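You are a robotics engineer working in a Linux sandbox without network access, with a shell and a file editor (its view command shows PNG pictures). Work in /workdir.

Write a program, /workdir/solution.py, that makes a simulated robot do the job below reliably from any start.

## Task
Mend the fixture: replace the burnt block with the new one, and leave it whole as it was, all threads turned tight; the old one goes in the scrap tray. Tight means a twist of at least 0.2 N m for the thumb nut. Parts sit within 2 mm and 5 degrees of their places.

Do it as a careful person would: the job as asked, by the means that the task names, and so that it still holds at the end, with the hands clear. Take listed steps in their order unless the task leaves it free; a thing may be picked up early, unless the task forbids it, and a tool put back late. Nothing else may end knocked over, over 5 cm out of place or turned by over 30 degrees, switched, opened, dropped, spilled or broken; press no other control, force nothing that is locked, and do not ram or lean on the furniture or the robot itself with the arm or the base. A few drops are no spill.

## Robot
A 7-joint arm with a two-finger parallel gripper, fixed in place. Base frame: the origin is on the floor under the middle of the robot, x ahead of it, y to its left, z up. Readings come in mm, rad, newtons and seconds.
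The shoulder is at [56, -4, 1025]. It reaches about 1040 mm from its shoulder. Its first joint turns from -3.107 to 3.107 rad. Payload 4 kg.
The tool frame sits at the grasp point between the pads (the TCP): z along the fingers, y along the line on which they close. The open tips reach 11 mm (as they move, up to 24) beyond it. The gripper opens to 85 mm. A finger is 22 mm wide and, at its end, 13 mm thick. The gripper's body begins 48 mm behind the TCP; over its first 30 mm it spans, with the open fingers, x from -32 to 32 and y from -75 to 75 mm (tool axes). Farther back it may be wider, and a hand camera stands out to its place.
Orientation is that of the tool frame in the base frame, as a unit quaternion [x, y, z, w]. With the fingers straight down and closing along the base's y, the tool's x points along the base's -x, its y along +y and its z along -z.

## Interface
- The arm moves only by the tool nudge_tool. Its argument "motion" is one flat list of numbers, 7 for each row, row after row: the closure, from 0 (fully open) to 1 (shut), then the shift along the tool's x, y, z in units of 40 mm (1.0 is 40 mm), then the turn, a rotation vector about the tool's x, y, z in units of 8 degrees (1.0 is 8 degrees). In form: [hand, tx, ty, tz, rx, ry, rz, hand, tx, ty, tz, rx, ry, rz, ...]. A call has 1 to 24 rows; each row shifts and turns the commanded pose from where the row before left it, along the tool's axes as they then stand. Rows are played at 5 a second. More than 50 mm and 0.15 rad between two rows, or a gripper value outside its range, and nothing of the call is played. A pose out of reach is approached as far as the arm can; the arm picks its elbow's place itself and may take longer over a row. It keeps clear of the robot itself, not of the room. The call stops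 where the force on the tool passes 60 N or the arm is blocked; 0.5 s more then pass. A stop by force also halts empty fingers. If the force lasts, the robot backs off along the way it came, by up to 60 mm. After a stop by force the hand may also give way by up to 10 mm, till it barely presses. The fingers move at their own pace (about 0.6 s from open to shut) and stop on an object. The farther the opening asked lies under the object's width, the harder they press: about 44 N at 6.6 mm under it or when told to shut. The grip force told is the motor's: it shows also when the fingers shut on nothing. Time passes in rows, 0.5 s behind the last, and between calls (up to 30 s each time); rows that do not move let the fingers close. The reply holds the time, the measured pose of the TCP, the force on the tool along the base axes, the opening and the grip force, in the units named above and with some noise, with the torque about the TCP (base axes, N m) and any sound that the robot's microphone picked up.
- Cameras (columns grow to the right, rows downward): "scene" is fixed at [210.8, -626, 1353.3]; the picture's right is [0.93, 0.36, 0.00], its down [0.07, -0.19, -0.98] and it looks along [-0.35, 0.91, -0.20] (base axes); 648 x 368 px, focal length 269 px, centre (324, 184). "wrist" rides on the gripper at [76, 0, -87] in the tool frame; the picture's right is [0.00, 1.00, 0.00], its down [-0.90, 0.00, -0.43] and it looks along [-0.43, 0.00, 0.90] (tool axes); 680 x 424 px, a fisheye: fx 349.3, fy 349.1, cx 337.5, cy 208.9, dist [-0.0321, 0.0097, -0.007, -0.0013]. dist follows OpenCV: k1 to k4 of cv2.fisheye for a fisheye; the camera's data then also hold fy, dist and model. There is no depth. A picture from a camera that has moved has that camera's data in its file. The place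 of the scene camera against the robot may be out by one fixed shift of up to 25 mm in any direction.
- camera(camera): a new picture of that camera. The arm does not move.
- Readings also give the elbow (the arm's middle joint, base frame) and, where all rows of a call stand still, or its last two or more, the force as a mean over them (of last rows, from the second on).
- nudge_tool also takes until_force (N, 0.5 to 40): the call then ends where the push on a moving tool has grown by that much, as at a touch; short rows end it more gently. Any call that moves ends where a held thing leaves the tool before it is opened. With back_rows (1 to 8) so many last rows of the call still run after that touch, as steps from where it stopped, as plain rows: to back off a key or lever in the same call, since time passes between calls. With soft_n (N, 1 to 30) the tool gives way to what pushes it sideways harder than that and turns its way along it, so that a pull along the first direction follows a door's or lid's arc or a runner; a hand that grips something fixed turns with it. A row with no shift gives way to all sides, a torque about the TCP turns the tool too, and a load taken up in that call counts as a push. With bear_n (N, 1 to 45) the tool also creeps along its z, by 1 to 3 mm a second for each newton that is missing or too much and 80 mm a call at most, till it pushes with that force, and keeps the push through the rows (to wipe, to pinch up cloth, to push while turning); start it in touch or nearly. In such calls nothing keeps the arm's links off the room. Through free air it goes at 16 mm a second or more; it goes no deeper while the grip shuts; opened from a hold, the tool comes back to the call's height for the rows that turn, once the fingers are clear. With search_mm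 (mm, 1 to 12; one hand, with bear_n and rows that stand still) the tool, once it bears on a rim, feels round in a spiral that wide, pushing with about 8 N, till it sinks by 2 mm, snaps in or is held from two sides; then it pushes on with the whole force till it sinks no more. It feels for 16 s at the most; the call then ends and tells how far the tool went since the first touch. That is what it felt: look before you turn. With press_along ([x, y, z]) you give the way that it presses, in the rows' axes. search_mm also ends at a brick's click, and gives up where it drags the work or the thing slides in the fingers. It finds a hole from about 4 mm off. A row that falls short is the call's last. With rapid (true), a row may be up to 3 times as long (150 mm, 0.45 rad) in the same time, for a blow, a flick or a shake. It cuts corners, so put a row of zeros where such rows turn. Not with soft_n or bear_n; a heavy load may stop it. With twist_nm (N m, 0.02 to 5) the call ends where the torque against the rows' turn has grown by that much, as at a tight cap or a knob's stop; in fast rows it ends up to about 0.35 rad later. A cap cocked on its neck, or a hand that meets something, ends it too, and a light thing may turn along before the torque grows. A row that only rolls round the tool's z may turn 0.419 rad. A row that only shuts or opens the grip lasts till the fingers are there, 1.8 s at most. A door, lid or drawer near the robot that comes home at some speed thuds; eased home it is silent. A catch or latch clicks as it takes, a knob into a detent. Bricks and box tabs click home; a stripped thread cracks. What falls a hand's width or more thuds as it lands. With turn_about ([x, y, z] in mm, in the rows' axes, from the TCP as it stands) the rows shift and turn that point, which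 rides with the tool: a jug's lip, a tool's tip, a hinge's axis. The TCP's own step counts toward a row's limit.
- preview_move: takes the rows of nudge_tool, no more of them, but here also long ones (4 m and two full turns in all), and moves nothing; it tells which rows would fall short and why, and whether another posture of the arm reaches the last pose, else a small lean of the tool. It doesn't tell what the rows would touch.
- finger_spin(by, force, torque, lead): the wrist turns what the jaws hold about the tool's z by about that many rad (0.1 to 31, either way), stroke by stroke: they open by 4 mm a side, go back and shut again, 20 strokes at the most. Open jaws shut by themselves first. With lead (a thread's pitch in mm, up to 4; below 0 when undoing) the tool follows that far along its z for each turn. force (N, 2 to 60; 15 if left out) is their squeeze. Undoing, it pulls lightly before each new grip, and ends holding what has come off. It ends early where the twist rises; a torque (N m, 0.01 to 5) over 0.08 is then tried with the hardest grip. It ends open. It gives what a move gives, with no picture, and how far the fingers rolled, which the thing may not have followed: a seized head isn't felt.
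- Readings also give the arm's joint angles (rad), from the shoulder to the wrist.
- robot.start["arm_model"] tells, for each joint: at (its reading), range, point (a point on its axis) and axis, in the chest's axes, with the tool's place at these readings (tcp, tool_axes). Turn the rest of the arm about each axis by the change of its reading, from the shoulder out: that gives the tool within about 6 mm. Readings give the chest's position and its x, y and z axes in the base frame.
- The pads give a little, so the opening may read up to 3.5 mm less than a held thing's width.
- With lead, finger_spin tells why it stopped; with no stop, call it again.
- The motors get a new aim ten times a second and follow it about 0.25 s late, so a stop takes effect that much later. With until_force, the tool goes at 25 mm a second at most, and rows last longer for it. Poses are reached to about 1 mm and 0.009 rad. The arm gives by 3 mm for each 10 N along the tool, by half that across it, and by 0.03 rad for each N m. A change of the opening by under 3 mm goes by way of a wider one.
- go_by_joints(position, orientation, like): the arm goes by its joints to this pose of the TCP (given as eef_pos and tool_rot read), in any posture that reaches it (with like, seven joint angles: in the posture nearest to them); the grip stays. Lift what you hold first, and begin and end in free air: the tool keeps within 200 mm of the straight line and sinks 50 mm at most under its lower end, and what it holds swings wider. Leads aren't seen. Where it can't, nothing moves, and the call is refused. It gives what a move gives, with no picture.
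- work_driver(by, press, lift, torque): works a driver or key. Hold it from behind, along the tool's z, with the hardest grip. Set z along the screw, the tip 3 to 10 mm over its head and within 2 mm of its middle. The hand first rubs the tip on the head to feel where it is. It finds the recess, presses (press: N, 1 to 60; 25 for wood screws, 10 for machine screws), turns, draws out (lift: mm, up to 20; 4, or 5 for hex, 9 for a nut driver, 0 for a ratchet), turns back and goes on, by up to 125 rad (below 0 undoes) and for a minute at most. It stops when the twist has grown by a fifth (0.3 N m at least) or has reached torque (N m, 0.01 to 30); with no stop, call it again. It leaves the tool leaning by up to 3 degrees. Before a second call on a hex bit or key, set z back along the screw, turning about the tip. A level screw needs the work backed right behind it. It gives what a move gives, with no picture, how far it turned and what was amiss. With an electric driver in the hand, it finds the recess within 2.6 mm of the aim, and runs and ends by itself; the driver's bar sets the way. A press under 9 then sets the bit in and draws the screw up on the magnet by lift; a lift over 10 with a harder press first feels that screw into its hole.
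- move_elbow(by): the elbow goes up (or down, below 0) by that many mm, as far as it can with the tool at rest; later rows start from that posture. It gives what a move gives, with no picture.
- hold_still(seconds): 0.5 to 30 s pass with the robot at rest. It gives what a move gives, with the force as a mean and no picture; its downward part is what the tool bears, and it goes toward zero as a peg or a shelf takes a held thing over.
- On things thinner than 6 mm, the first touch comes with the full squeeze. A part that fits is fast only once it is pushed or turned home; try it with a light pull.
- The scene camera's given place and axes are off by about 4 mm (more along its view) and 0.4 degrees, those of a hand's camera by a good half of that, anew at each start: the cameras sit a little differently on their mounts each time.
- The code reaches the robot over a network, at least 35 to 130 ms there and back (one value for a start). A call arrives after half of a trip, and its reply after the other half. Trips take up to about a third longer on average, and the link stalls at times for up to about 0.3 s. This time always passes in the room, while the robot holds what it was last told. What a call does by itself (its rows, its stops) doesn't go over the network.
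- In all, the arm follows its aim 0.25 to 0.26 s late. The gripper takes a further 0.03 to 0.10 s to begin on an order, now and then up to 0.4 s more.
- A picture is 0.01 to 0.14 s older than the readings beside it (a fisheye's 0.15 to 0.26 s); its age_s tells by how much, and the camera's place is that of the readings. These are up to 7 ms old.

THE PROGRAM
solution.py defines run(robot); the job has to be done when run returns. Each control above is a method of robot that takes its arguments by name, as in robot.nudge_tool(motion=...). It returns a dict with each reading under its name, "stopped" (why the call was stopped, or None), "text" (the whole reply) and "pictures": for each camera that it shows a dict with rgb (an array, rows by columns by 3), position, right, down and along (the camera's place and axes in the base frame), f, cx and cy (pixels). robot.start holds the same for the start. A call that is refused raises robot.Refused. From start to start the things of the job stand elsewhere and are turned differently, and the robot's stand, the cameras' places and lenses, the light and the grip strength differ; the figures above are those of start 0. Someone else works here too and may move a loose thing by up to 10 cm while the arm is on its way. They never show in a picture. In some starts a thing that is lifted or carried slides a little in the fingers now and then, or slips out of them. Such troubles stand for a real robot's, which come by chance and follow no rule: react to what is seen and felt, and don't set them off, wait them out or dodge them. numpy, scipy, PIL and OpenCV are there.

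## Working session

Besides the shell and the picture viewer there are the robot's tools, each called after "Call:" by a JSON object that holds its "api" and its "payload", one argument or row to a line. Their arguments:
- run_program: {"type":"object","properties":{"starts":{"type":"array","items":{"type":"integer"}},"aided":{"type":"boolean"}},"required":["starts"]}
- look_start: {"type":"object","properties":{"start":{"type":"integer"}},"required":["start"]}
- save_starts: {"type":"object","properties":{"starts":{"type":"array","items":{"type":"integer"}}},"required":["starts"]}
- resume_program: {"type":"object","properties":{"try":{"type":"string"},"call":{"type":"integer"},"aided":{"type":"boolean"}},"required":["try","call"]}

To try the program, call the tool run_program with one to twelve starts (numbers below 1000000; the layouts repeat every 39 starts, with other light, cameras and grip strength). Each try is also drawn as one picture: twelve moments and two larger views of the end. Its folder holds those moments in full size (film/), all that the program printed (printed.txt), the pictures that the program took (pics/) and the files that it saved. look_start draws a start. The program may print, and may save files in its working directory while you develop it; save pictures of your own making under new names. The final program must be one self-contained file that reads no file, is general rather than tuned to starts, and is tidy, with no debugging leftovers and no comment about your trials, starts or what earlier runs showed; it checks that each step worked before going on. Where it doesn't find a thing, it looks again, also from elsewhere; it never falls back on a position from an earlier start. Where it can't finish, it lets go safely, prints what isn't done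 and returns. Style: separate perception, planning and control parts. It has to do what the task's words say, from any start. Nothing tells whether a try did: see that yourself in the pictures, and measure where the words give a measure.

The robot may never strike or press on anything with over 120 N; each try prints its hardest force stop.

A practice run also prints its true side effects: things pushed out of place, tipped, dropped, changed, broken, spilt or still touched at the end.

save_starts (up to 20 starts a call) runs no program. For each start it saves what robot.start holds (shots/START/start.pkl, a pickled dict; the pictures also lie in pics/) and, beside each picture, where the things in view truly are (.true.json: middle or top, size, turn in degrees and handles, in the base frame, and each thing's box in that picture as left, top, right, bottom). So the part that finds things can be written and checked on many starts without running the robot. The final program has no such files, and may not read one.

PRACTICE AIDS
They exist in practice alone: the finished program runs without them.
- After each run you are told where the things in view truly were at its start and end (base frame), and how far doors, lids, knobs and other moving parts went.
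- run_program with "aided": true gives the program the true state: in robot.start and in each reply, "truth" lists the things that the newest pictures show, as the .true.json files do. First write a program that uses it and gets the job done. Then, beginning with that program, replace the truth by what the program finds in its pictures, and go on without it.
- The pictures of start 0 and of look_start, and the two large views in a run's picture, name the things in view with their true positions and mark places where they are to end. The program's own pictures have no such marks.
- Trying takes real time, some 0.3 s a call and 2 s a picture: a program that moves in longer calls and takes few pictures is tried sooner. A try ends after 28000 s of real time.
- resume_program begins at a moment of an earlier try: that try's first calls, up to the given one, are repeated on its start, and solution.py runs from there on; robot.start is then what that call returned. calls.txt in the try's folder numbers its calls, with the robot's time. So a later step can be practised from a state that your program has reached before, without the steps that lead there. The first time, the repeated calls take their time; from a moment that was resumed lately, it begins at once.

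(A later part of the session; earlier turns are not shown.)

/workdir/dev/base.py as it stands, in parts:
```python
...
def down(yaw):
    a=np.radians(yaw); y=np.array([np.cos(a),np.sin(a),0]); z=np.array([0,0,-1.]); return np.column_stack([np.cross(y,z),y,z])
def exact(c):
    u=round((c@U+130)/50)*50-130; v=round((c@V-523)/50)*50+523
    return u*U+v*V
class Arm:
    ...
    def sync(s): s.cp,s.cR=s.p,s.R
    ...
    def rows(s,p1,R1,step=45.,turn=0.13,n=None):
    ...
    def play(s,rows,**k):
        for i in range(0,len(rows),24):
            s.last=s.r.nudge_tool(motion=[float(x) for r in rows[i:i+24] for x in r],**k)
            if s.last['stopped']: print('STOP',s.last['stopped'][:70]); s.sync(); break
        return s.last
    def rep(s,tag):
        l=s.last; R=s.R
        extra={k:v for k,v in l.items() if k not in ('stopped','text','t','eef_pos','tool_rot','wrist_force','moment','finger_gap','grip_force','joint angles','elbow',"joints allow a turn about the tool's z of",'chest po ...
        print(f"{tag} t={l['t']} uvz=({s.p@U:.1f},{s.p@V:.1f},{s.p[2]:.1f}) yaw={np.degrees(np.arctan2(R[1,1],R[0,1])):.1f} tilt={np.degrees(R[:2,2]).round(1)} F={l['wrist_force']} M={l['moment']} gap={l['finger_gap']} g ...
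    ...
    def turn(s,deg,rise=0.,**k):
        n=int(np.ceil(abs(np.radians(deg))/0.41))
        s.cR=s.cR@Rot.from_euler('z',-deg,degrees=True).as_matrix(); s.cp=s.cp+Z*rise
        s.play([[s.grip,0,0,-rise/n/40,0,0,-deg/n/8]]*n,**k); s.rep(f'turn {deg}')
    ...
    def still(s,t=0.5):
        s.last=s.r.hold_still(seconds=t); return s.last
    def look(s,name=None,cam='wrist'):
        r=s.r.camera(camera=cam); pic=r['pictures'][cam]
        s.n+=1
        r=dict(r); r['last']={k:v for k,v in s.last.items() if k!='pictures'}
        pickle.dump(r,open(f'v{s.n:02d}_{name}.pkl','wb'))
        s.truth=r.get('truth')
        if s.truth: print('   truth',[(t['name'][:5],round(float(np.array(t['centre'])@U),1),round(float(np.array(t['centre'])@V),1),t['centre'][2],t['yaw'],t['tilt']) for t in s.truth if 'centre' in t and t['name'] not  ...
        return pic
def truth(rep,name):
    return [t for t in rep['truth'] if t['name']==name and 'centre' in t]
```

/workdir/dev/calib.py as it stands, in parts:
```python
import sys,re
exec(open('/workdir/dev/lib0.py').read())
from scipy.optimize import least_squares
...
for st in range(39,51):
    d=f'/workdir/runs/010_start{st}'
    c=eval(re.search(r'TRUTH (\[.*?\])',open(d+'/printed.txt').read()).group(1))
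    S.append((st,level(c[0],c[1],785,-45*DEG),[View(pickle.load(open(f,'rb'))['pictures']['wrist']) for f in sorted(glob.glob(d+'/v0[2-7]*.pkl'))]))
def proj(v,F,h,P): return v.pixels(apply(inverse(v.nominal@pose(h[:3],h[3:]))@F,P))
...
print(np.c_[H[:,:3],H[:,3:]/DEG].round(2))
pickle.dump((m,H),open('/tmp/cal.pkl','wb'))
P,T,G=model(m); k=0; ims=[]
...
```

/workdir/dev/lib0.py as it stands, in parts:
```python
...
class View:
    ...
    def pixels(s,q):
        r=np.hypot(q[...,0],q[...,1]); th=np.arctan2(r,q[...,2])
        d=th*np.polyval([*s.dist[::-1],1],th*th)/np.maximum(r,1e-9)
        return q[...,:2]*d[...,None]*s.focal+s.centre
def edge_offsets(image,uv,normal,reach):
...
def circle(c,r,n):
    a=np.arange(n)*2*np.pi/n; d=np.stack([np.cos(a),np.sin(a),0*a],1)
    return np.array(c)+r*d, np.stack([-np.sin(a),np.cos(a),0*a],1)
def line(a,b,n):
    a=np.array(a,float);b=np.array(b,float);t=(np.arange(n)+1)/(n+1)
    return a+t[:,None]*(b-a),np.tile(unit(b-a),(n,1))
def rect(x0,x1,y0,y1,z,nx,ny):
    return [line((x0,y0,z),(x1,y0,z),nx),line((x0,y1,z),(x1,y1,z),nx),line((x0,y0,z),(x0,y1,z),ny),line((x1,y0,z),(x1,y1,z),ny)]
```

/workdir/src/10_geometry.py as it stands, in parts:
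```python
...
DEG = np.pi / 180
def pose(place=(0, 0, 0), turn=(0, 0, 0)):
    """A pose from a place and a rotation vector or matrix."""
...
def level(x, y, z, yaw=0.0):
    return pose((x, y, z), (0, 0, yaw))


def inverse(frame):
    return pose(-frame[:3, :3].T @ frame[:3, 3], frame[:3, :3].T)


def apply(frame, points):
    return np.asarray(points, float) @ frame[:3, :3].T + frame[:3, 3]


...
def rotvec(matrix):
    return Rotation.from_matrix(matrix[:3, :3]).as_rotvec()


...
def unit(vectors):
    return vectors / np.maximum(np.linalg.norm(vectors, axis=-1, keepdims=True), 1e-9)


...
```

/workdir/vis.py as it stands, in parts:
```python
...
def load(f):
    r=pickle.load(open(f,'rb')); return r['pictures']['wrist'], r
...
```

View /tmp/a.png

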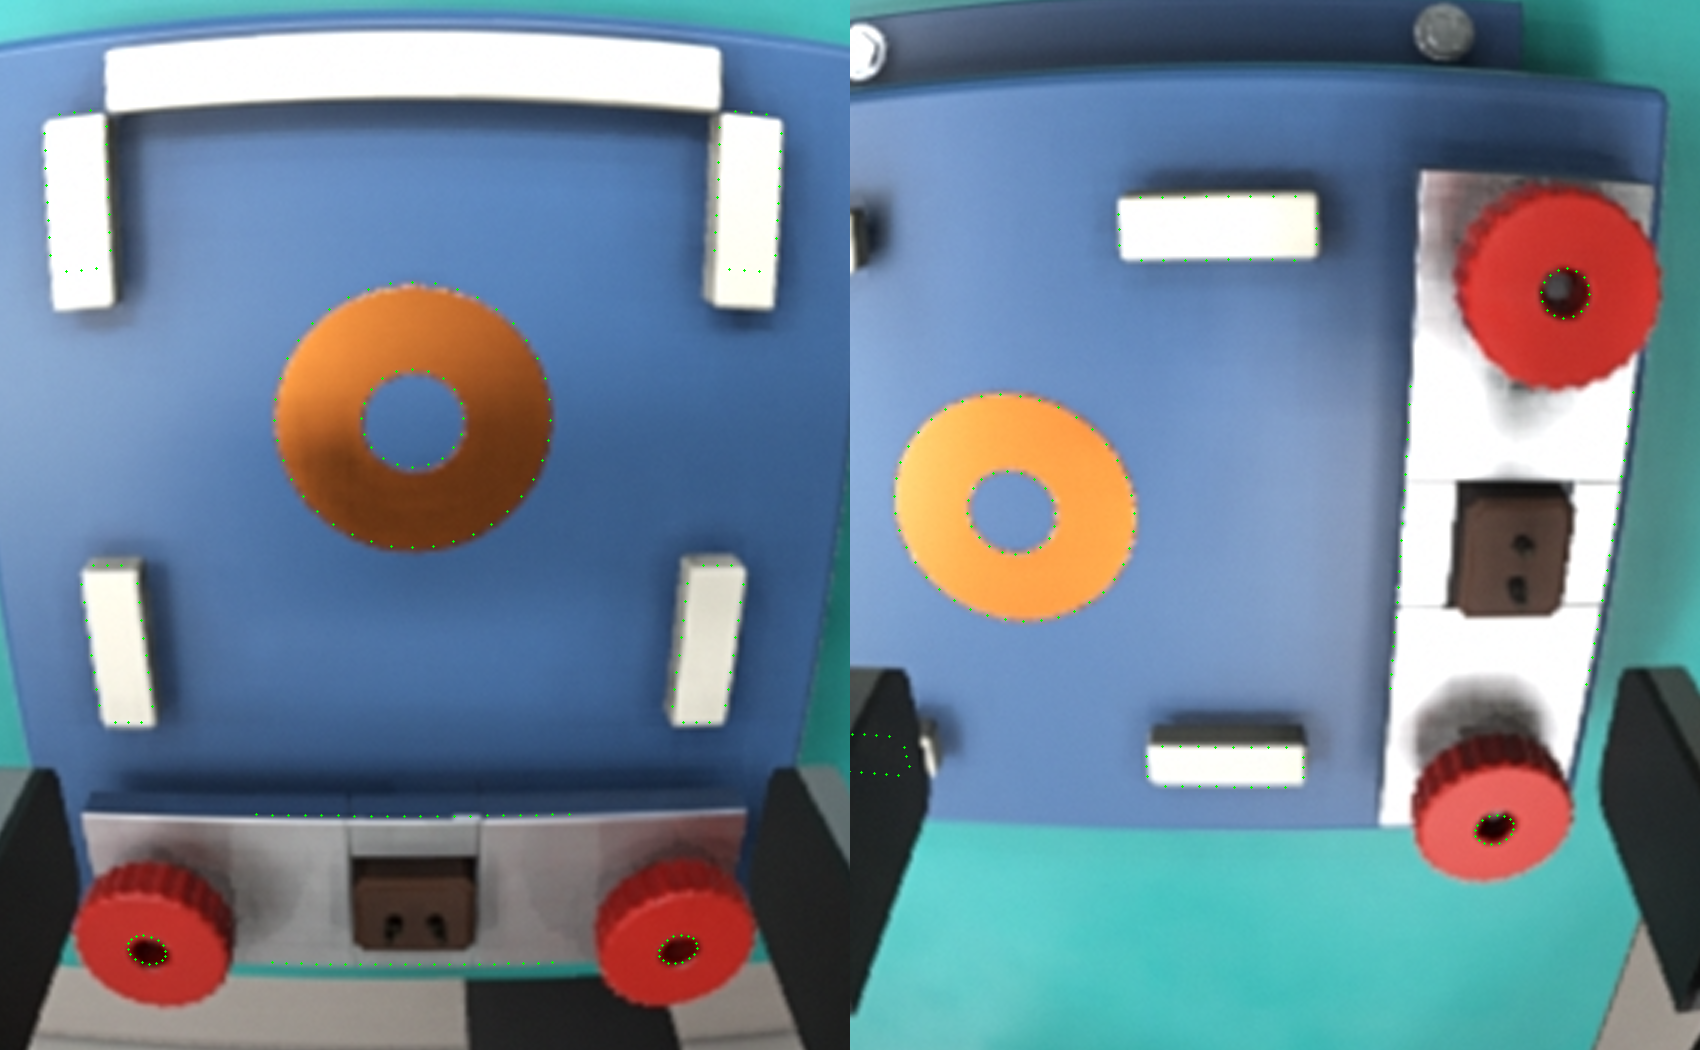

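```bash
cd /workdir && cat > dev/calib2.py <<'E'
import sys,re
exec(open('/workdir/dev/lib0.py').read())
np.set_printoptions(suppress=True,linewidth=170)
names='rv rz ro ri bz br gz g0 g1 f0 f1 b0 b1 pz pw cx cy f k1'.split()
M0=np.array([84,0.5,22,8,31,3.5,7,45,55,32,62,104,134,14,18.,0,0,0,0])
SG=np.array([3.]*15+[3,3,3,3]) if len(sys.argv)>1 else np.array([3.]*15+[1e-3]*4)
def model(m):
    d=dict(zip(names,m)); E=[circle((0,d['rv'],d['rz']),d['ro'],40),circle((0,d['rv'],d['rz']),d['ri'],20)]
    for s in(-1,1):
        E.append(circle((46*s,0,d['bz']),d['br'],16))
        E+=rect(s*d['g0'],s*d['g1'],d['f0'],d['f1'],d['gz'],3,8)+rect(s*d['g0'],s*d['g1'],d['b0'],d['b1'],d['gz'],3,8)
    for s in(-1,1):
        E+= [line((-30,s*d['pw'],d['pz']),(30,s*d['pw'],d['pz']),20)]
    return np.vstack([e[0] for e in E]),np.vstack([e[1] for e in E]),np.concatenate([[i]*len(e[0]) for i,e in enumerate(E)])
S=[]
for st in range(39,51):
    d=f'/workdir/runs/010_start{st}'
    c=eval(re.search(r'TRUTH (\[.*?\])',open(d+'/printed.txt').read()).group(1))
    S.append((st,level(c[0],c[1],785,-45*DEG),[View(pickle.load(open(f,'rb'))['pictures']['wrist']) for f in sorted(glob.glob(d+'/v0[2-7]*.pkl'))]))
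def proj(v,F,h,P,m):
    uv=v.pixels(apply(inverse(v.nominal@pose(h[:3],h[3:]))@F,P))-v.centre
    return uv*(1+m[-2]/350+m[-1]/350*((uv**2).sum(1,keepdims=True)/350**2))+v.centre+m[-4:-2]
H0=pickle.load(open('/tmp/cal.pkl','rb'))[1]
print(names)
for k,(st,F,vs) in enumerate(S):
    x=np.r_[M0,H0[k]]; x0=np.r_[M0,np.zeros(6)]; sg=np.r_[SG,3,3,3,.006,.006,.006]
    for reach in (4,3,2,2):
        P,T,G=model(x[:-6]); obs=[]
        for v in vs:
            uv=proj(v,F,x[-6:],P,x[:-6]); t=unit(proj(v,F,x[-6:],P+0.1*T,x[:-6])-uv); n=t[:,::-1]*[1,-1]
            off,g=edge_offsets(v.rgb,uv,n,reach)
            ok=(g>12)&(uv[:,0]>10)&(uv[:,0]<670)&(uv[:,1]>5)&(uv[:,1]<400)
            obs.append((ok,uv[ok]+off[ok,None]*n[ok],n[ok]))
        def res(x):
            P=model(x[:-6])[0]
            return np.concatenate([((proj(v,F,x[-6:],P[ok],x[:-6])-q)*n).sum(1) for v,(ok,q,n) in zip(vs,obs)])
        for inner in range(3):
            r=res(x); J=np.array([(res(x+1e-5*e)-r)/1e-5 for e in np.eye(len(x))]).T; w=1/(1+(r/(reach*0.2))**2)
            x=x-np.linalg.solve(J.T@(J*w[:,None])+np.diag(sg**-2),J.T@(w*r)+(x-x0)/sg**2)
    r=res(x); sp=np.split(r,np.cumsum([o[0].sum() for o in obs])[:-1])
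    print(st,x[:-6].round(1),(x[-6:]/[1,1,1,DEG,DEG,DEG]).round(2),np.round([1.48*np.median(abs(q)) if len(q) else 0 for q in sp],2))
E
python3 dev/calib2.py; python3 dev/calib2.py 1
```

```text
['rv', 'rz', 'ro', 'ri', 'bz', 'br', 'gz', 'g0', 'g1', 'f0', 'f1', 'b0', 'b1', 'pz', 'pw', 'cx', 'cy', 'f', 'k1']
39 [ 83.3   0.2  21.7   7.9  29.8   3.3   6.3  44.9  54.7  31.7  61.6 104.2 134.   13.5  17.8  -0.    0.    0.   -0. ] [-0.64  1.64 -0.2   0.    0.18 -0.11] [0.35 0.56 0.45 0.58 0.39 0.65]
40 [ 85.3   0.2  22.    8.1  29.8   3.4   6.5  45.5  55.2  33.1  62.8 106.7 136.5  12.1  18.2   0.   -0.    0.    0. ] [-0.94  1.66 -0.3  -0.07  0.07  0.15] [0.41 0.36 0.45 0.37 0.41 0.88]
41 [ 84.3  -0.1  21.9   8.2  30.7   3.5   6.2  45.6  55.3  32.2  62.1 105.6 135.7  13.4  17.9  -0.   -0.    0.    0. ] [ 0.12  2.11 -3.28 -0.2   0.32 -0.22] [0.44 0.43 0.63 0.53 0.45 0.5 ]
42 [ 83.2   1.1  21.6   7.9  30.6   3.3   7.3  44.6  54.3  32.   61.4 104.1 133.5  13.7  17.9  -0.   -0.    0.   -0. ] [ 1.2  -2.97  0.85 -0.27  0.39  0.22] [0.54 1.22 0.52 0.46 0.29 0.44]
43 [ 84.1   0.   21.7   8.   29.3   3.3   6.2  45.   54.7  32.5  62.1 105.3 134.8  12.3  18.1   0.   -0.    0.   -0. ] [-0.12 -3.17 -1.71 -0.22  0.25 -0.02] [0.28 0.43 0.37 0.55 0.35 0.49]
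44 [ 83.4   1.6  21.6   8.1  31.4   3.5   8.   44.8  54.5  32.   61.4 104.5 134.   14.7  17.8  -0.   -0.   -0.   -0. ] [-1.21  0.75  0.98 -0.22  0.19  0.  ] [0.36 0.33 0.3  0.23 0.38 0.35]
45 [ 84.2   0.8  21.7   7.9  30.3   3.1   7.   44.7  54.7  32.5  62.2 105.1 135.   12.6  18.3   0.    0.   -0.   -0. ] [ 1.45  0.92 -1.59 -0.28  0.37 -0.32] [0.31 0.39 0.32 0.35 0.3  0.49]
46 [ 84.4   0.3  21.8   8.1  29.9   3.4   6.2  45.3  55.1  32.6  62.2 105.4 135.7  13.2  17.9   0.    0.   -0.    0. ] [-0.94  0.15  0.65 -0.09  0.01 -0.25] [0.3  0.67 0.66 0.76 0.45 0.53]
47 [ 83.1   2.2  21.7   7.8  31.6   3.4   8.3  44.7  54.7  31.8  61.4 103.9 134.   14.6  17.9  -0.    0.   -0.   -0. ] [-0.83  1.07  3.74 -0.28  0.07 -0.03] [0.49 0.3  0.45 0.19 0.32 0.43]
48 [ 83.5   1.6  21.8   8.   31.7   3.5   7.8  45.1  54.7  32.   61.4 104.7 134.2  14.9  17.9  -0.   -0.    0.   -0. ] [-1.91  0.9   5.88 -0.01 -0.02  0.09] [0.45 0.5  0.38 0.29 0.32 0.32]
49 [ 83.2   1.1  21.6   8.   30.2   3.5   7.3  44.6  54.3  32.   61.5 103.9 133.9  13.8  17.8   0.    0.   -0.   -0. ] [-0.41  1.06  0.09 -0.1   0.27 -0.19] [0.17 0.24 0.42 0.29 0.5  0.33]
50 [ 84.3   2.9  21.7   8.2  33.    3.4   9.2  45.2  55.   32.3  62.2 105.4 135.7  15.7  18.1   0.   -0.    0.    0. ] [-2.55  0.85 -1.59 -0.11  0.24 -0.12] [0.24 0.2  0.31 0.33 1.81 0.21]
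['rv', 'rz', 'ro', 'ri', 'bz', 'br', 'gz', 'g0', 'g1', 'f0', 'f1', 'b0', 'b1', 'pz', 'pw', 'cx', 'cy', 'f', 'k1']
39 [ 83.3   0.2  21.7   7.9  29.8   3.3   6.3  44.9  54.7  31.7  61.6 104.2 134.   13.5  17.8  -1.4   2.    0.4  -0.4] [-0.68  1.77 -0.36 -0.29 -0.05 -0.13] [0.33 0.55 0.42 0.52 0.37 0.62]
40 [ 85.3   0.1  22.    8.1  29.8   3.4   6.6  45.5  55.2  33.1  62.9 106.7 136.5  12.1  18.2   1.1  -1.7   0.3   0.8] [-0.87  1.6  -0.56  0.19  0.24  0.19] [0.41 0.39 0.42 0.37 0.37 0.8 ]
41 [ 84.2   0.   21.8   8.2  30.6   3.5   6.3  45.6  55.3  32.3  62.  105.4 135.1  13.2  17.9  -2.4  -1.6  -0.5   1.6] [ 0.09  1.98 -3.19  0.04 -0.1  -0.19] [0.47 0.42 0.6  0.5  0.3  0.5 ]
42 [ 83.1   0.9  21.5   7.9  30.4   3.3   7.   44.6  54.3  32.   61.4 104.1 133.5  13.4  17.9  -2.   -1.9   4.   -1.5] [ 1.1  -3.07 -0.99  0.04  0.07  0.26] [0.36 1.18 0.47 0.44 0.28 0.44]
43 [ 84.   -0.1  21.7   8.   29.2   3.2   6.   44.9  54.6  32.5  62.1 105.3 134.8  12.   18.    0.5  -0.3   2.   -1.4] [-0.09 -3.19 -2.37 -0.16  0.34 -0.02] [0.26 0.45 0.33 0.51 0.32 0.49]
44 [ 83.5   1.6  21.6   8.1  31.3   3.5   7.9  44.9  54.5  32.1  61.5 104.6 134.2  14.6  17.8  -1.5  -0.3   0.7  -1.7] [-1.48  0.7   0.99 -0.15  0.01 -0.  ] [0.34 0.32 0.3  0.2  0.35 0.24]
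45 [ 84.1   0.7  21.7   7.9  30.2   3.2   6.9  44.7  54.7  32.5  62.2 105.1 135.   12.6  18.3   0.5   0.6   0.3  -0.7] [ 1.5   0.92 -1.58 -0.38  0.45 -0.34] [0.28 0.4  0.28 0.35 0.29 0.5 ]
46 [ 84.4   0.4  21.8   8.1  30.1   3.4   6.3  45.3  55.1  32.6  62.2 105.5 135.6  13.4  17.9   1.1   2.3  -0.8   0.8] [-0.84  0.36  0.87 -0.44  0.19 -0.28] [0.28 0.72 0.69 0.68 0.38 0.55]
47 [ 83.5   2.   21.7   7.9  31.6   3.4   8.3  44.8  54.8  31.9  61.6 104.3 134.7  14.7  17.9  -2.    0.3  -1.5  -0.7] [-1.1   1.09  4.65 -0.32 -0.2  -0.05] [0.47 0.36 0.35 0.19 0.25 0.39]
48 [ 83.4   1.5  21.8   8.   31.7   3.5   7.8  45.1  54.7  32.   61.4 104.7 134.2  14.9  17.9  -0.8  -0.7   0.2  -1.3] [-2.    0.84  5.99  0.09 -0.12  0.09] [0.46 0.47 0.36 0.29 0.3  0.33]
49 [ 83.4   0.9  21.6   8.   30.1   3.5   7.   44.7  54.4  32.1  61.6 104.4 134.6  13.7  17.8   0.5   1.6   0.8  -1.6] [-0.52  1.13 -0.1  -0.34  0.4  -0.21] [0.2  0.25 0.26 0.29 0.31 0.3 ]
50 [ 84.3   2.9  21.7   8.2  33.    3.4   9.2  45.2  55.   32.3  62.2 105.4 135.6  15.7  18.1   0.8  -0.    0.3   0.3] [-2.38  0.85 -1.94 -0.1   0.34 -0.12] [0.25 0.21 0.3  0.3  1.75 0.2 ]
```

```bash
cd /workdir && cat > dev/calib3.py <<'E'
import sys,re
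exec(open('/workdir/dev/calib2.py').read().split("H0=pickle")[0])
H0=pickle.load(open('/tmp/cal.pkl','rb'))[1]
m=np.array([84,0.8,21.8,8,30.6,3.4,7,45.05,54.8,32.15,61.85,105.1,134.85,13.7,17.9,0,0,0,0])
P,T,G=model(m)
for k,(st,F,vs) in enumerate(S):
    if st not in (39,40,42,44,48,50): continue
    fs=sorted(glob.glob(f'/workdir/runs/010_start{st}/v0[2-7]*.pkl'))
    for v,f in zip(vs,fs):
        x=H0[k].copy()
        for reach in (5,3,2,2):
            uv=proj(v,F,x,P,m); t=unit(proj(v,F,x,P+0.1*T,m)-uv); n=t[:,::-1]*[1,-1]
            off,g=edge_offsets(v.rgb,uv,n,reach)
            ok=(g>12)&(uv[:,0]>10)&(uv[:,0]<670)&(uv[:,1]>5)&(uv[:,1]<400)
            q=uv[ok]+off[ok,None]*n[ok]; n=n[ok]
            res=lambda x:((proj(v,F,x,P[ok],m)-q)*n).sum(1)
            for inner in range(3):
                r=res(x); J=np.array([(res(x+1e-5*e)-r)/1e-5 for e in np.eye(len(x))]).T; w=1/(1+(r/(reach*0.2))**2)
                x=x-np.linalg.solve(J.T@(J*w[:,None])+1e-6*np.eye(6),J.T@(w*r))
        # apparent fixture pose with the start's common correction
        Fa=v.nominal@pose(H0[k][:3],H0[k][3:])@inverse(v.nominal@pose(x[:3],x[3:]))@F; D=inverse(F)@Fa
        L=pickle.load(open(f,'rb'))
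        print(st,(x/[1,1,1,DEG,DEG,DEG]).round(2),round(1.48*np.median(abs(res(x))),2),'app',D[:3,3].round(2),(rotvec(D)/DEG).round(2),L['pictures']['wrist']['age_s'],np.round(L['last']['joint angles'],1))
E
python3 dev/calib3.py
```

```text
39 [ 0.24  2.8  -1.44  0.27 -0.04  0.03] 0.24 app [ 0.16 -0.37 -0.05] [-0.15 -0.12  0.17] 0.186 [ 1.3  0.7  0.5  1.1 -0.3  1.4 -0.1]
39 [-0.96  1.15 -1.59 -0.02  0.19  0.07] 0.2 app [ 0.31 -0.81 -0.12] [0.14 0.11 0.11] 0.2 [ 1.3  0.8  0.5  1.4 -0.4  1.1 -0. ]
39 [-1.15  1.36 -1.85 -0.09  0.25  0.11] 0.31 app [ 0.2  -0.57 -0.41] [0.21 0.21 0.04] 0.197 [ 1.1  1.1  0.3  0.6 -0.3  1.8 -0.2]
39 [ 0.24  1.76 -1.41 -0.14 -0.17  0.01] 0.23 app [ 0.3  -0.14 -0.08] [-0.24 -0.26  0.2 ] 0.207 [ 1.6  0.9  1.   1.4 -0.8  1.2 -1.3]
39 [-0.1   1.91 -1.49 -0.1   0.02  0.05] 0.25 app [ 0.15 -0.03 -0.36] [-0.05 -0.15  0.23] 0.211 [ 1.4  1.1  0.9  1.  -0.7  1.7 -1.4]
39 [-0.57  1.86 -1.43 -0.15  0.2   0.11] 0.22 app [ 0.44 -0.06 -0.26] [-0.1  -0.29  0.13] 0.187 [ 1.7  1.1  1.3  1.4 -1.1  1.4 -1.9]
40 [-0.06  5.68  1.46  0.5  -0.09  0.13] 0.22 app [ 0.03 -0.37 -0.21] [-0.96  0.07  0.03] 0.228 [ 1.3  0.8  0.2  0.9 -0.2  1.5 -0.4]
40 [-1.74  2.94  1.23 -0.04  0.31  0.19] 0.35 app [ 0.49  0.6  -0.58] [-0.41  0.45 -0.1 ] 0.236 [ 1.4  0.8  0.2  1.2 -0.2  1.1 -0.4]
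40 [-1.34  2.98  1.46  0.01  0.23  0.22] 0.22 app [ 0.18  0.19 -0.38] [-0.47  0.36 -0.16] 0.24 [ 1.2  1.3  0.1  0.2 -0.3  2.  -0.4]
40 [ 0.42  2.08  0.95  0.01 -0.08  0.05] 0.27 app [-0.48  0.38 -0.76] [ 0.04  0.47 -0.05] 0.243 [ 1.8  1.1  1.3  1.3 -1.   1.5 -1.4]
40 [ 0.07  2.57  1.29  0.23 -0.07  0.15] 0.3 app [-0.5  -0.06 -0.36] [ 0.09  0.65 -0.21] 0.251 [ 1.5  1.2  1.2  0.8 -1.   1.9 -1.6]
40 [-0.36  2.03  0.46  0.18 -0.06  0.04] 0.22 app [-1.14  0.6  -1.27] [ 0.49  0.42 -0.07] 0.223 [ 1.8  1.2  1.4  1.3 -1.2  1.6 -2.2]
42 [ 4.76 -1.34 -0.21  0.07 -0.25 -0.01] 0.33 app [-0.11  0.06  0.03] [-0.28 -0.72  0.06] 0.204 [ 1.2  0.8  0.4  0.9 -0.3  1.5 -0.2]
42 [ 3.13 -3.26  0.19 -0.29 -0.05  0.1 ] 0.2 app [-0.62  0.1   0.37] [ 0.08 -0.48  0.07] 0.212 [ 1.2  0.9  0.4  1.2 -0.3  1.2 -0.1]
42 [ 2.18 -3.   -1.63 -0.11  0.08  0.12] 0.25 app [ 0.09 -1.25 -0.64] [-0.1  -0.33  0.14] 0.209 [ 1.   1.4  0.2  0.  -0.2  2.  -0.3]
42 [ 2.52 -3.08 -0.23 -0.21 -0.19  0.02] 0.25 app [-0.1  -0.36  0.51] [-0.65  0.01  0.06] 0.207 [ 1.5  1.   1.   1.3 -0.8  1.3 -1.4]
42 [ 2.51 -2.79 -0.08 -0.1  -0.06  0.14] 0.25 app [-0.13  0.12  0.17] [-0.48  0.14  0.06] 0.201 [ 1.3  1.1  0.9  0.8 -0.8  1.7 -1.5]
42 [ 1.62 -3.19 -0.1  -0.3   0.12  0.1 ] 0.28 app [-0.15 -0.26  0.33] [-0.3   0.17  0.  ] 0.221 [ 1.6  1.1  1.3  1.3 -1.   1.4 -2. ]
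44 [ 0.53  4.69  3.02  0.72 -0.13 -0.08] 0.28 app [-0.13 -0.02  0.21] [-0.96 -0.3   0.07] 0.195 [ 1.6  0.9  0.8  0.9 -0.6  1.6 -0.2]
44 [ 0.41  0.9   1.3  -0.08 -0.44 -0.21] 0.24 app [ 0.32  0.1  -0.11] [-0.17 -0.63  0.08] 0.17 [ 1.6  0.9  0.8  1.2 -0.6  1.3 -0.1]
44 [-0.49  1.08  1.11  0.11 -0.17 -0.02] 0.14 app [ 0.29 -0.43 -0.24] [-0.36 -0.24  0.23] 0.198 [ 1.2  1.4  0.1  0.  -0.3  2.1 -0.5]
44 [-0.55  1.59  0.96  0.09  0.08  0.09] 0.27 app [-0.07  0.34 -0.64] [-0.03  0.33  0.14] 0.181 [ 1.8  1.1  1.2  1.2 -1.   1.4 -1.5]
44 [-0.33  0.76  1.07 -0.11 -0.01  0.06] 0.38 app [-0.25  0.12 -0.65] [-0.13  0.18  0.09] 0.177 [ 1.5  1.2  1.1  0.8 -1.   1.9 -1.6]
44 [-0.25  0.31  1.3  -0.17  0.03 -0.03] 0.2 app [ 0.12  0.44 -0.08] [-0.04  0.14  0.05] 0.185 [ 1.8  1.1  1.3  1.2 -1.1  1.5 -2.2]
48 [-1.61  2.57  6.32  0.46 -0.06  0.04] 0.35 app [-0.11 -0.06  0.06] [-0.33 -0.11  0.01] 0.19 [ 1.3  0.7  0.5  1.1 -0.3  1.4 -0.1]
48 [-1.67  0.41  6.43  0.13 -0.07  0.05] 0.31 app [-0.23 -0.36  0.34] [-0.01 -0.11  0.03] 0.186 [ 1.3  0.8  0.4  1.4 -0.3  1.1 -0.1]
48 [-1.95  0.1   6.16  0.01  0.02  0.09] 0.24 app [-0.22 -0.36  0.12] [ 0.11 -0.    0.03] 0.189 [ 1.1  1.1  0.2  0.6 -0.2  1.8 -0.2]
48 [-1.66  0.9   6.09  0.13 -0.2  -0.02] 0.31 app [-0.07 -0.14  0.01] [-0.26  0.01  0.02] 0.176 [ 1.6  0.9  1.   1.4 -0.8  1.3 -1.3]
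48 [-2.04  1.18  6.06  0.19 -0.17  0.06] 0.3 app [-0.02 -0.5  -0.1 ] [-0.19  0.1   0.06] 0.208 [ 1.4  1.1  0.9  1.  -0.8  1.7 -1.4]
48 [-1.5   1.16  6.09  0.12 -0.24  0.01] 0.28 app [ 0.1  -0.2  -0.15] [-0.2   0.2   0.06] 0.191 [ 1.7  1.1  1.3  1.4 -1.   1.4 -2. ]
50 [-2.64  1.97  3.31  0.38  0.06 -0.07] 0.29 app [ 0.9  -0.04  1.56] [-0.57 -0.24  0.27] 0.19 [ 1.3  0.8  0.5  0.9 -0.4  1.5 -0.1]
50 [-3.37  0.55  1.29  0.06  0.3  -0.07] 0.19 app [0.33 0.14 0.4 ] [-0.24 -0.02  0.17] 0.193 [ 1.3  0.9  0.5  1.2 -0.4  1.2 -0.1]
50 [-2.63  1.31 -1.12  0.33  0.52  0.06] 0.27 app [-1.17 -1.44 -0.78] [-0.51  0.28  0.11] 0.2 [ 1.1  1.3  0.4  0.1 -0.5  2.  -0.3]
50 [-3.69 -0.02  1.59 -0.22  0.46 -0.18] 0.24 app [ 0.96 -0.19  0.56] [ 0.08 -0.03  0.  ] 0.197 [ 1.6  1.   1.1  1.3 -0.9  1.3 -1.3]
50 [-3.4   2.26  0.12  0.67  0.42 -0.12] 0.31 app [0.06 0.3  1.58] [ 0.06  0.83 -0.2 ] 0.2 [ 1.4  1.2  1.   0.8 -0.9  1.8 -1.5]
50 [-1.67  0.04  2.42 -0.26  0.26 -0.  ] 0.25 app [ 1.83 -0.83  1.2 ] [-0.08 -0.04  0.25] 0.173 [ 1.7  1.1  1.3  1.3 -1.1  1.4 -2. ]
```

```bash
cd /workdir && cat > dev/p7.py <<'E'
def run(robot):
    import builtins,io,sys
    out=sys.stdout; sys.stdout=open('log.txt','w')
    a=Arm(robot)
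    c=exact(np.array(truth(robot.start,'clamp plate')[0]['centre']))
    def go(p,h,ty=0,tx=0):
        R=down(h-45)@Rot.from_euler('yx',[ty,tx],degrees=True).as_matrix()
        a.play(a.rows(np.array(p,float),R,step=48,turn=0.145)+[[a.grip,0,0,0,0,0,0]]*2)
    a.play(a.rows(a.p*[1,1,0]+Z*1050,a.cR))
    a.play(a.rows(c-V*60+Z*1000,a.cR)); a.turn(-135); a.sync()
    p=c+V*45+Z*870
    go(p,0); a.look('a0'); a.still(1.5); a.look('a1')
    for d,n in ((U,'u'),(V,'v'),(Z,'z')):
        for s in (1,-1):
            go(p+s*12*d,0); go(p,0); a.look(n+str(s))
    for h in (-60,-60):
        a.turn(h); a.look('t0'); a.still(1.5); a.look('t1')
    for h in (60,60,60,60,-60,-60):
        a.turn(h); a.still(0.5); a.look('t')
    sys.stdout=out
    print('TRUTH',c.tolist())
E
cat dev/base.py dev/p7.py > solution.py
```

```text
(no output)
```

Call:
{"api": "run_program", "payload": {
  "starts": [50,42,40],
  "aided": true
}}

```text
start 50: the program ran to its end; ended at 50 s after 51 calls; force stops 0; side effects: none; picture: runs/011_start50/film.png
truly, at the start (base frame, mm): new block middle [413.0, 580.0, 763.0], turned -36.0 degrees; clamp plate middle [243.0, 639.0, 795.0], turned -45.0 degrees; thumb nut middle [210.0, 671.0, 807.0], turned -45.0 degrees; thumb nut middle [275.0, 606.0, 807.0], turned -45.0 degrees; burnt block middle [243.0, 639.0, 798.0], turned -45.0 degrees; scrap tray top [486.0, 464.0, 754.0], turned -42.0 degrees; scrap tray middle [486.0, 464.0, 765.0], turned -42.0 degrees
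truly, at the end (base frame, mm): new block middle [413.0, 580.0, 763.0], turned -36.0 degrees; clamp plate middle [243.0, 639.0, 795.0], turned -45.0 degrees; thumb nut middle [210.0, 671.0, 807.0], turned -45.0 degrees; thumb nut middle [275.0, 606.0, 807.0], turned -45.0 degrees; burnt block middle [243.0, 639.0, 798.0], turned -45.0 degrees; scrap tray top [486.0, 464.0, 754.0], turned -42.0 degrees; scrap tray middle [486.0, 464.0, 765.0], turned -42.0 degrees
TRUTH [242.5376259469858, 638.5174234114523, 0.0]

start 42: the program ran to its end; ended at 46 s after 51 calls; force stops 0; side effects: none; picture: runs/011_start42/film.png
truly, at the start (base frame, mm): new block middle [500.0, 404.0, 763.0], turned -20.0 degrees; clamp plate middle [313.0, 497.0, 795.0], turned -45.0 degrees; thumb nut middle [281.0, 530.0, 807.0], turned -45.0 degrees; thumb nut middle [346.0, 465.0, 807.0], turned -45.0 degrees; burnt block middle [313.0, 497.0, 798.0], turned -45.0 degrees; scrap tray top [633.0, 339.0, 754.0], turned -33.0 degrees
truly, at the end (base frame, mm): new block middle [500.0, 404.0, 763.0], turned -20.0 degrees; clamp plate middle [313.0, 497.0, 795.0], turned -45.0 degrees; thumb nut middle [281.0, 530.0, 807.0], turned -45.0 degrees; thumb nut middle [346.0, 465.0, 807.0], turned -45.0 degrees; burnt block middle [313.0, 497.0, 798.0], turned -45.0 degrees; scrap tray top [633.0, 339.0, 754.0], turned -33.0 degrees; scrap tray middle [633.0, 339.0, 765.0], turned -33.0 degrees; leaflet middle [86.0, 869.0, 883.0], turned -35.0 degrees
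TRUTH [313.2483040656405, 497.0960671741429, 0.0]

start 40: the program ran to its end; ended at 52 s after 51 calls; force stops 0; side effects: none; picture: runs/011_start40/film.png
truly, at the start (base frame, mm): new block middle [384.0, 529.0, 763.0], turned -113.0 degrees; clamp plate middle [207.0, 532.0, 795.0], turned -45.0 degrees; thumb nut middle [175.0, 565.0, 807.0], turned -45.0 degrees; thumb nut middle [240.0, 500.0, 807.0], turned -45.0 degrees; burnt block middle [207.0, 532.0, 798.0], turned -45.0 degrees; scrap tray top [442.0, 359.0, 754.0], turned -71.0 degrees; scrap tray middle [442.0, 359.0, 765.0], turned -71.0 degrees
truly, at the end (base frame, mm): new block middle [384.0, 529.0, 763.0], turned -113.0 degrees; clamp plate middle [207.0, 532.0, 795.0], turned -45.0 degrees; thumb nut middle [175.0, 565.0, 807.0], turned -45.0 degrees; thumb nut middle [240.0, 500.0, 807.0], turned -45.0 degrees; burnt block middle [207.0, 532.0, 798.0], turned -45.0 degrees; scrap tray top [442.0, 359.0, 754.0], turned -71.0 degrees; scrap tray middle [442.0, 359.0, 765.0], turned -71.0 degrees; leaflet middle [8.0, 870.0, 883.0], turned -35.0 degrees
TRUTH [207.18228688765842, 532.4514062334703, 0.0]
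```

```bash
cd /workdir && cat > dev/calib4.py <<'E'
import sys,re
exec(open('/workdir/dev/calib2.py').read().split("S=[]")[0])
H0=pickle.load(open('/tmp/cal.pkl','rb'))[1]
m=np.array([84,0.8,21.8,8,30.6,3.4,7,45.05,54.8,32.15,61.85,105.1,134.85,13.7,17.9,0,0,0,0])
P,T,G=model(m)
def proj(v,F,h,P,m): return v.pixels(apply(inverse(v.nominal@pose(h[:3],h[3:]))@F,P))
for st in (50,42,40):
    d=f'/workdir/runs/011_start{st}'; k=st-39
    c=eval(re.search(r'TRUTH (\[.*?\])',open(d+'/printed.txt').read()).group(1)); F=level(c[0],c[1],785,-45*DEG)
    for f in sorted(glob.glob(d+'/v*.pkl')):
        L=pickle.load(open(f,'rb')); v=View(L['pictures']['wrist'])
        x=H0[k].copy()
        for reach in (7,5,3,2,2):
            uv=proj(v,F,x,P,m); t=unit(proj(v,F,x,P+0.1*T,m)-uv); n=t[:,::-1]*[1,-1]
            off,g=edge_offsets(v.rgb,uv,n,reach)
            ok=(g>12)&(uv[:,0]>10)&(uv[:,0]<670)&(uv[:,1]>5)&(uv[:,1]<400)
            q=uv[ok]+off[ok,None]*n[ok]; n=n[ok]
            res=lambda x:((proj(v,F,x,P[ok],m)-q)*n).sum(1)
            for inner in range(3):
                r=res(x); J=np.array([(res(x+1e-5*e)-r)/1e-5 for e in np.eye(len(x))]).T; w=1/(1+(r/(reach*0.2))**2)
                x=x-np.linalg.solve(J.T@(J*w[:,None])+1e-6*np.eye(6),J.T@(w*r))
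        Fa=v.nominal@pose(H0[k][:3],H0[k][3:])@inverse(v.nominal@pose(x[:3],x[3:]))@F; D=inverse(F)@Fa
        print(st,f.split('/')[-1][4:-4].ljust(3),round(1.48*np.median(abs(res(x))),2),'app',D[:3,3].round(1),(rotvec(D)/DEG).round(1),apply(inverse(F),v.nominal[:3,3]).round(1),np.round(L['last']['joint angles'],2))
E
python3 dev/calib4.py
```

```text
50 a0  0.26 app [ 1.   0.3 -0.3] [-0.  -0.1  0.1] [ -0.2 119.  170.8] [ 1.4   1.21  0.78  0.43 -0.72  1.62 -0.31]
50 a1  0.34 app [0.7 0.5 0.5] [0.1 0.  0.1] [ -0.7 118.8 170.9] [ 1.4   1.21  0.78  0.43 -0.72  1.62 -0.31]
50 u1  0.25 app [0.6 0.7 0.6] [ 0.  -0.   0.1] [ -0.  119.2 171.7] [ 1.4   1.21  0.78  0.43 -0.71  1.62 -0.31]
50 u-1 0.28 app [0.4 0.5 0.7] [-0.2 -0.2  0.2] [ -0.3 120.  171.9] [ 1.39  1.21  0.77  0.42 -0.71  1.62 -0.32]
50 v1  0.25 app [0.6 0.6 0.9] [-0.1 -0.   0.1] [  0.1 119.3 172.4] [ 1.4   1.21  0.77  0.43 -0.7   1.62 -0.32]
50 v-1 0.25 app [0.7 0.5 1.2] [-0.1 -0.1  0.1] [  0.3 120.5 171.4] [ 1.4   1.22  0.8   0.42 -0.74  1.63 -0.31]
50 z1  0.29 app [0.6 0.3 0.3] [ 0.1 -0.2  0.1] [ -0.8 120.2 171.5] [ 1.4   1.22  0.8   0.41 -0.74  1.63 -0.32]
50 z-1 0.29 app [0.5 0.5 0.7] [ 0.1 -0.2  0.1] [  0.7 121.3 171.8] [ 1.39  1.22  0.79  0.41 -0.73  1.63 -0.32]
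50 t0  0.2 app [0.9 0.6 0.8] [-0.1  0.2 -0.1] [ 66.   82.3 172.1] [ 1.41  1.23  0.9   0.42 -0.83  1.64 -1.35]
50 t1  0.2 app [1.1 0.4 0.7] [-0.1  0.1  0.1] [ 66.   82.3 172.1] [ 1.41  1.23  0.9   0.42 -0.83  1.64 -1.35]
50 t0  0.22 app [1.1 0.2 0.6] [0.2 0.1 0.1] [ 65.5   6.3 172. ] [ 1.43  1.24  0.99  0.43 -0.91  1.65 -2.38]
50 t1  0.27 app [1.2 0.1 0.5] [ 0.2 -0.   0.1] [ 65.8   6.5 172. ] [ 1.43  1.24  0.99  0.43 -0.91  1.66 -2.38]
50 t   0.2 app [0.9 0.4 0.9] [-0.1  0.2  0.1] [ 65.5  81.7 172.6] [ 1.34  1.19  0.41  0.41 -0.37  1.58 -1.44]
50 t   0.27 app [0.7 0.4 0.6] [ 0.  -0.3  0.2] [ -0.2 119.6 171.7] [ 1.22  1.2  -0.25  0.4   0.24  1.56 -0.53]
50 t   0.24 app [ 0.4 -0.   0.7] [-0.1 -0.3  0.1] [-64.7  82.8 171.4] [ 1.19  1.21 -0.42  0.38  0.39  1.58  0.48]
50 t   0.24 app [ 0.5 -0.4  0.6] [ 0.1 -0.3  0.1] [-65.1   6.3 170.9] [ 1.17  1.22 -0.55  0.4   0.52  1.58  1.5 ]
50 t   0.22 app [0.5 0.  0.6] [-0.  -0.3  0.1] [-65.1  82.5 171.6] [ 1.27  1.19  0.05  0.39 -0.04  1.57  0.58]
50 t   0.31 app [0.6 0.5 0.5] [ 0.  -0.1  0.1] [  0.1 120.4 171.8] [ 1.37  1.2   0.62  0.4  -0.57  1.61 -0.35]
42 a0  0.23 app [-0.6 -0.   0.3] [-0.  -0.4  0. ] [ -0.1 120.2 172.5] [ 1.56  1.09  1.23  1.17 -1.    1.48  0.29]
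42 a1  0.21 app [-0.7  0.   0.1] [ 0.  -0.4  0.1] [ -0.1 120.2 172.2] [ 1.56  1.09  1.23  1.17 -1.    1.48  0.29]
42 u1  0.21 app [-0.7  0.   0.3] [-0.  -0.5  0.1] [ -0.8 119.8 171.9] [ 1.57  1.1   1.24  1.17 -1.    1.49  0.29]
42 u-1 0.24 app [-0.7 -0.1 -0.1] [ 0.1 -0.4  0.1] [ -0.2 120.3 172. ] [ 1.56  1.09  1.23  1.17 -1.    1.48  0.29]
42 v1  0.25 app [-0.4  0.2 -0.1] [-0.  -0.5  0. ] [ -0.6 119.9 171.4] [ 1.57  1.1   1.25  1.18 -1.01  1.49  0.29]
42 v-1 0.22 app [-0.5  0.2  0. ] [ 0.1 -0.5  0. ] [ -0.3 120.6 172. ] [ 1.56  1.1   1.24  1.17 -1.    1.49  0.29]
42 z1  0.2 app [-0.4  0.3  0.2] [ 0.1 -0.5  0.1] [  0.1 120.6 172.3] [ 1.56  1.09  1.23  1.17 -1.    1.48  0.29]
42 z-1 0.19 app [-0.8 -0.1 -0.1] [ 0.2 -0.3  0. ] [ -1.  119.3 172.1] [ 1.57  1.09  1.24  1.18 -1.01  1.48  0.29]
42 t0  0.22 app [-0.   0.3  0.4] [-0.6 -0.1  0.1] [ 65.1  81.9 171.6] [ 1.59  1.17  1.4   1.18 -1.14  1.57 -0.71]
42 t1  0.19 app [-0.2  0.   0.3] [-0.5 -0.1  0.1] [ 64.9  82.2 171.6] [ 1.59  1.17  1.4   1.18 -1.14  1.57 -0.7 ]
42 t0  0.2 app [-0.8 -0.1  0.5] [-0.3  0.1 -0.3] [ 64.5   6.7 172.2] [ 1.6   1.24  1.53  1.17 -1.24  1.66 -1.73]
42 t1  0.23 app [-0.1 -0.2  0.3] [-0.4  0.2  0.1] [ 65.2   7.2 171.9] [ 1.6   1.24  1.53  1.17 -1.24  1.66 -1.73]
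42 t   0.23 app [-0.5 -0.1  0.5] [-0.6 -0.1  0.1] [ 65.7  82.6 171.3] [ 1.46  0.96  0.89  1.16 -0.72  1.33 -0.9 ]
42 t   0.3 app [-0.8  0.1 -0.2] [ 0.1 -0.4  0.1] [ -0.9 120.7 171.4] [ 1.15  0.84  0.16  1.14 -0.13  1.17 -0.2 ]
42 t   0.42 app [-0.8 -0.4 -0.1] [ 0.2 -0.3  0. ] [-65.6  82.8 171.4] [ 0.81  0.92 -0.59  1.13  0.49  1.23  0.46]
42 t   0.22 app [-0.7 -0.6  0.2] [0.2 0.2 0. ] [-65.7   6.9 172.7] [ 0.62  1.17 -1.28  1.12  1.08  1.5   1.22]
42 t   0.4 app [-1.  -0.4 -0.3] [ 0.2 -0.3  0. ] [-65.5  82.7 172.1] [ 0.8   0.92 -0.6   1.13  0.5   1.23  0.45]
42 t   0.26 app [-0.7  0.   0.1] [ 0.  -0.6  0. ] [  0.2 121.  171.2] [ 1.14  0.84  0.14  1.14 -0.12  1.17 -0.21]
40 a0  0.31 app [ 0.2  0.3 -0.5] [-0.2  0.3 -0. ] [  1.3 121.  172.7] [ 1.52  0.85  0.54  1.21 -0.44  1.19 -0.2 ]
40 a1  0.27 app [ 0.3  0.4 -0.3] [-0.5  0.1 -0.1] [  1.3 120.9 173. ] [ 1.52  0.85  0.54  1.21 -0.44  1.19 -0.2 ]
40 u1  0.32 app [ 0.3  0.3 -0.8] [-0.4  0.3 -0.1] [  0.5 122.1 172.4] [ 1.53  0.86  0.56  1.21 -0.45  1.19 -0.19]
40 u-1 0.36 app [ 0.2  0.2 -0.3] [-0.4  0.5 -0.1] [  1.4 121.4 173. ] [ 1.53  0.86  0.56  1.21 -0.45  1.19 -0.19]
40 v1  0.33 app [ 0.3  0.3 -0.6] [-0.3  0.3 -0.1] [  1.2 121.3 173.2] [ 1.53  0.85  0.55  1.21 -0.44  1.19 -0.19]
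40 v-1 0.38 app [ 0.3  0.2 -0.6] [-0.4  0.4 -0.1] [  1.1 121.4 172.6] [ 1.52  0.86  0.55  1.21 -0.44  1.19 -0.19]
40 z1  0.3 app [ 0.3  0.3 -0.2] [-0.5  0.2 -0.1] [  1.5 120.9 173.4] [ 1.52  0.85  0.54  1.21 -0.44  1.19 -0.19]
40 z-1 0.36 app [ 0.3  0.3 -0.7] [-0.2  0.4 -0.1] [  0.8 121.5 173.1] [ 1.53  0.86  0.56  1.21 -0.45  1.19 -0.19]
40 t0  0.24 app [ 0.5 -1.4 -1.9] [-0.4  0.2 -0.2] [ 66.   82.9 172.3] [ 1.78  1.09  1.27  1.22 -1.02  1.48 -0.92]
40 t1  0.24 app [-0.3  0.  -0.7] [-0.2  0.7 -0. ] [ 66.1  83.4 172.3] [ 1.77  1.09  1.26  1.22 -1.02  1.48 -0.92]
40 t0  0.28 app [-1.3 -0.2 -1.3] [0.5 0.4 0.1] [ 65.6   7.4 172.5] [ 1.8   1.17  1.43  1.22 -1.15  1.58 -1.92]
40 t1  0.24 app [-0.9  0.5 -1.3] [ 0.4  0.5 -0.1] [ 65.7   7.7 172.6] [ 1.8   1.17  1.43  1.22 -1.15  1.58 -1.92]
40 t   0.23 app [-0.4  0.3 -0.8] [-0.1  0.6 -0.1] [ 66.   83.2 171.8] [ 1.62  0.9   0.76  1.22 -0.61  1.25 -1.13]
40 t   0.3 app [ 0.2  0.5 -0.5] [-0.5  0.4 -0.1] [  0.2 121.3 172.6] [ 1.26  0.82  0.01  1.2  -0.01  1.13 -0.47]
40 t   0.25 app [ 0.5  1.1 -0.8] [-0.4 -0.3 -0.1] [-65.4  83.6 173.1] [ 0.93  0.94 -0.73  1.17  0.61  1.24  0.18]
40 t   0.25 app [-0.1  1.7 -1.1] [ 0.  -0.5 -0.1] [-65.8   8.5 172.4] [ 0.8   1.12 -1.21  1.16  1.02  1.45  1.03]
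40 t   0.26 app [ 0.6  1.1 -0.7] [-0.5 -0.3 -0.1] [-65.6  83.8 173.1] [ 1.01  0.88 -0.53  1.18  0.44  1.19  0.29]
40 t   0.33 app [ 0.5  0.4 -0.9] [-0.2  0.4 -0.1] [ -0.3 121.4 173.2] [ 1.37  0.82  0.22  1.2  -0.17  1.14 -0.36]
```

```bash
cd /workdir
cat > /tmp/c.py <<'E'
exec(open('/workdir/dev/lib0.py').read())
import json,re
np.set_printoptions(suppress=True,linewidth=170)
out={}
def samp(name,v,P):
    uv=v.pixels(apply(inverse(v.nominal),P)); ok=(uv[:,0]>20)&(uv[:,0]<660)&(uv[:,1]>5)&(uv[:,1]<250)
    if ok.sum()==0: return
    uv=uv[ok].round().astype(int); hsv=cv2.cvtColor(v.rgb/255,cv2.COLOR_RGB2HSV)[uv[:,1],uv[:,0]]
    hsv[:,0]=(hsv[:,0]+60)%360-60
    out.setdefault(name,[]).append(hsv)
for st in range(39,51):
    d=f'/workdir/runs/010_start{st}'
    c=eval(re.search(r'TRUTH (\[.*?\])',open(d+'/printed.txt').read()).group(1)); F=level(c[0],c[1],785,-45*DEG)
    for f in sorted(glob.glob(d+'/v0[2-8]*.pkl')):
        L=pickle.load(open(f,'rb')); v=View(L['pictures']['wrist'])
        samp('ring',v,apply(F,circle((0,84,0),15,8)[0])); samp('blue',v,apply(F,circle((0,84,0),33,8)[0]))
        for s in(-46,46): samp('nut',v,apply(F,circle((s,0,31),8.5,6)[0])); samp('plate',v,apply(F,circle((s/2,0,14),3,4)[0]))
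        samp('burnt',v,apply(F,circle((0,0,23),1,2)[0]))
        samp('bench',v,apply(F,circle((105,170,-35),5,4)[0]))
        for t in L['truth']:
            if t['name']=='new block' and 'centre' in t: samp('block',v,apply(level(*t['centre'],t['yaw']*DEG),circle((0,0,3),7,6)[0]))
            if t['name']=='scrap tray' and 'centre' in t: samp('tray',v,apply(level(*t['centre'],t['yaw']*DEG),circle((0,0,0),40,8)[0]))
for k,a in out.items():
    a=np.vstack(a); p=np.percentile(a,[2,10,50,90,98],axis=0); print(k.ljust(6),len(a),p[:,0].round(0),p[:,1].round(2),p[:,2].round(2))
E
python3 /tmp/c.py; python3 - <<'E'
import cv2,numpy as np
ims=[cv2.resize(cv2.imread(f'/workdir/shots/{i}/pics/000_wrist.png')[:300,100:680],None,fx=.55,fy=.55,interpolation=cv2.INTER_AREA) for i in range(39)]
for i,im in enumerate(ims): cv2.putText(im,str(i),(3,15),0,.5,(0,255,255),1)
ims.append(ims[0]*0)
cv2.imwrite('/tmp/a.png',np.vstack([np.hstack(ims[i:i+5]) for i in range(0,40,5)]))
E
```

```text
ring   401 [22. 23. 27. 38. 57.] [0.21 0.49 0.72 0.79 0.82] [0.36 0.45 0.76 1.   1.  ]
blue   388 [212. 213. 215. 217. 218.] [0.28 0.34 0.47 0.58 0.64] [0.43 0.48 0.6  0.76 0.84]
nut    521 [-2.  0.  2.  3.  3.] [0.51 0.56 0.72 0.81 0.83] [0.49 0.56 0.71 0.84 0.99]
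plate  410 [-60. -12. 180. 240. 264.] [0.   0.01 0.04 0.2  0.66] [0.37 0.45 0.73 1.   1.  ]
burnt  102 [12. 14. 19. 27. 36.] [0.11 0.16 0.35 0.48 0.65] [0.02 0.07 0.19 0.27 0.32]
bench  108 [172. 174. 179. 186. 188.] [0.38 0.42 0.52 0.71 0.75] [0.53 0.59 0.71 0.9  1.  ]
block  299 [26. 29. 32. 37. 41.] [0.58 0.68 0.82 0.89 1.  ] [0.39 0.5  0.73 0.94 1.  ]
tray   227 [43. 44. 47. 54. 56.] [0.78 0.83 0.89 0.92 0.94] [0.55 0.61 0.71 0.85 0.94]
```

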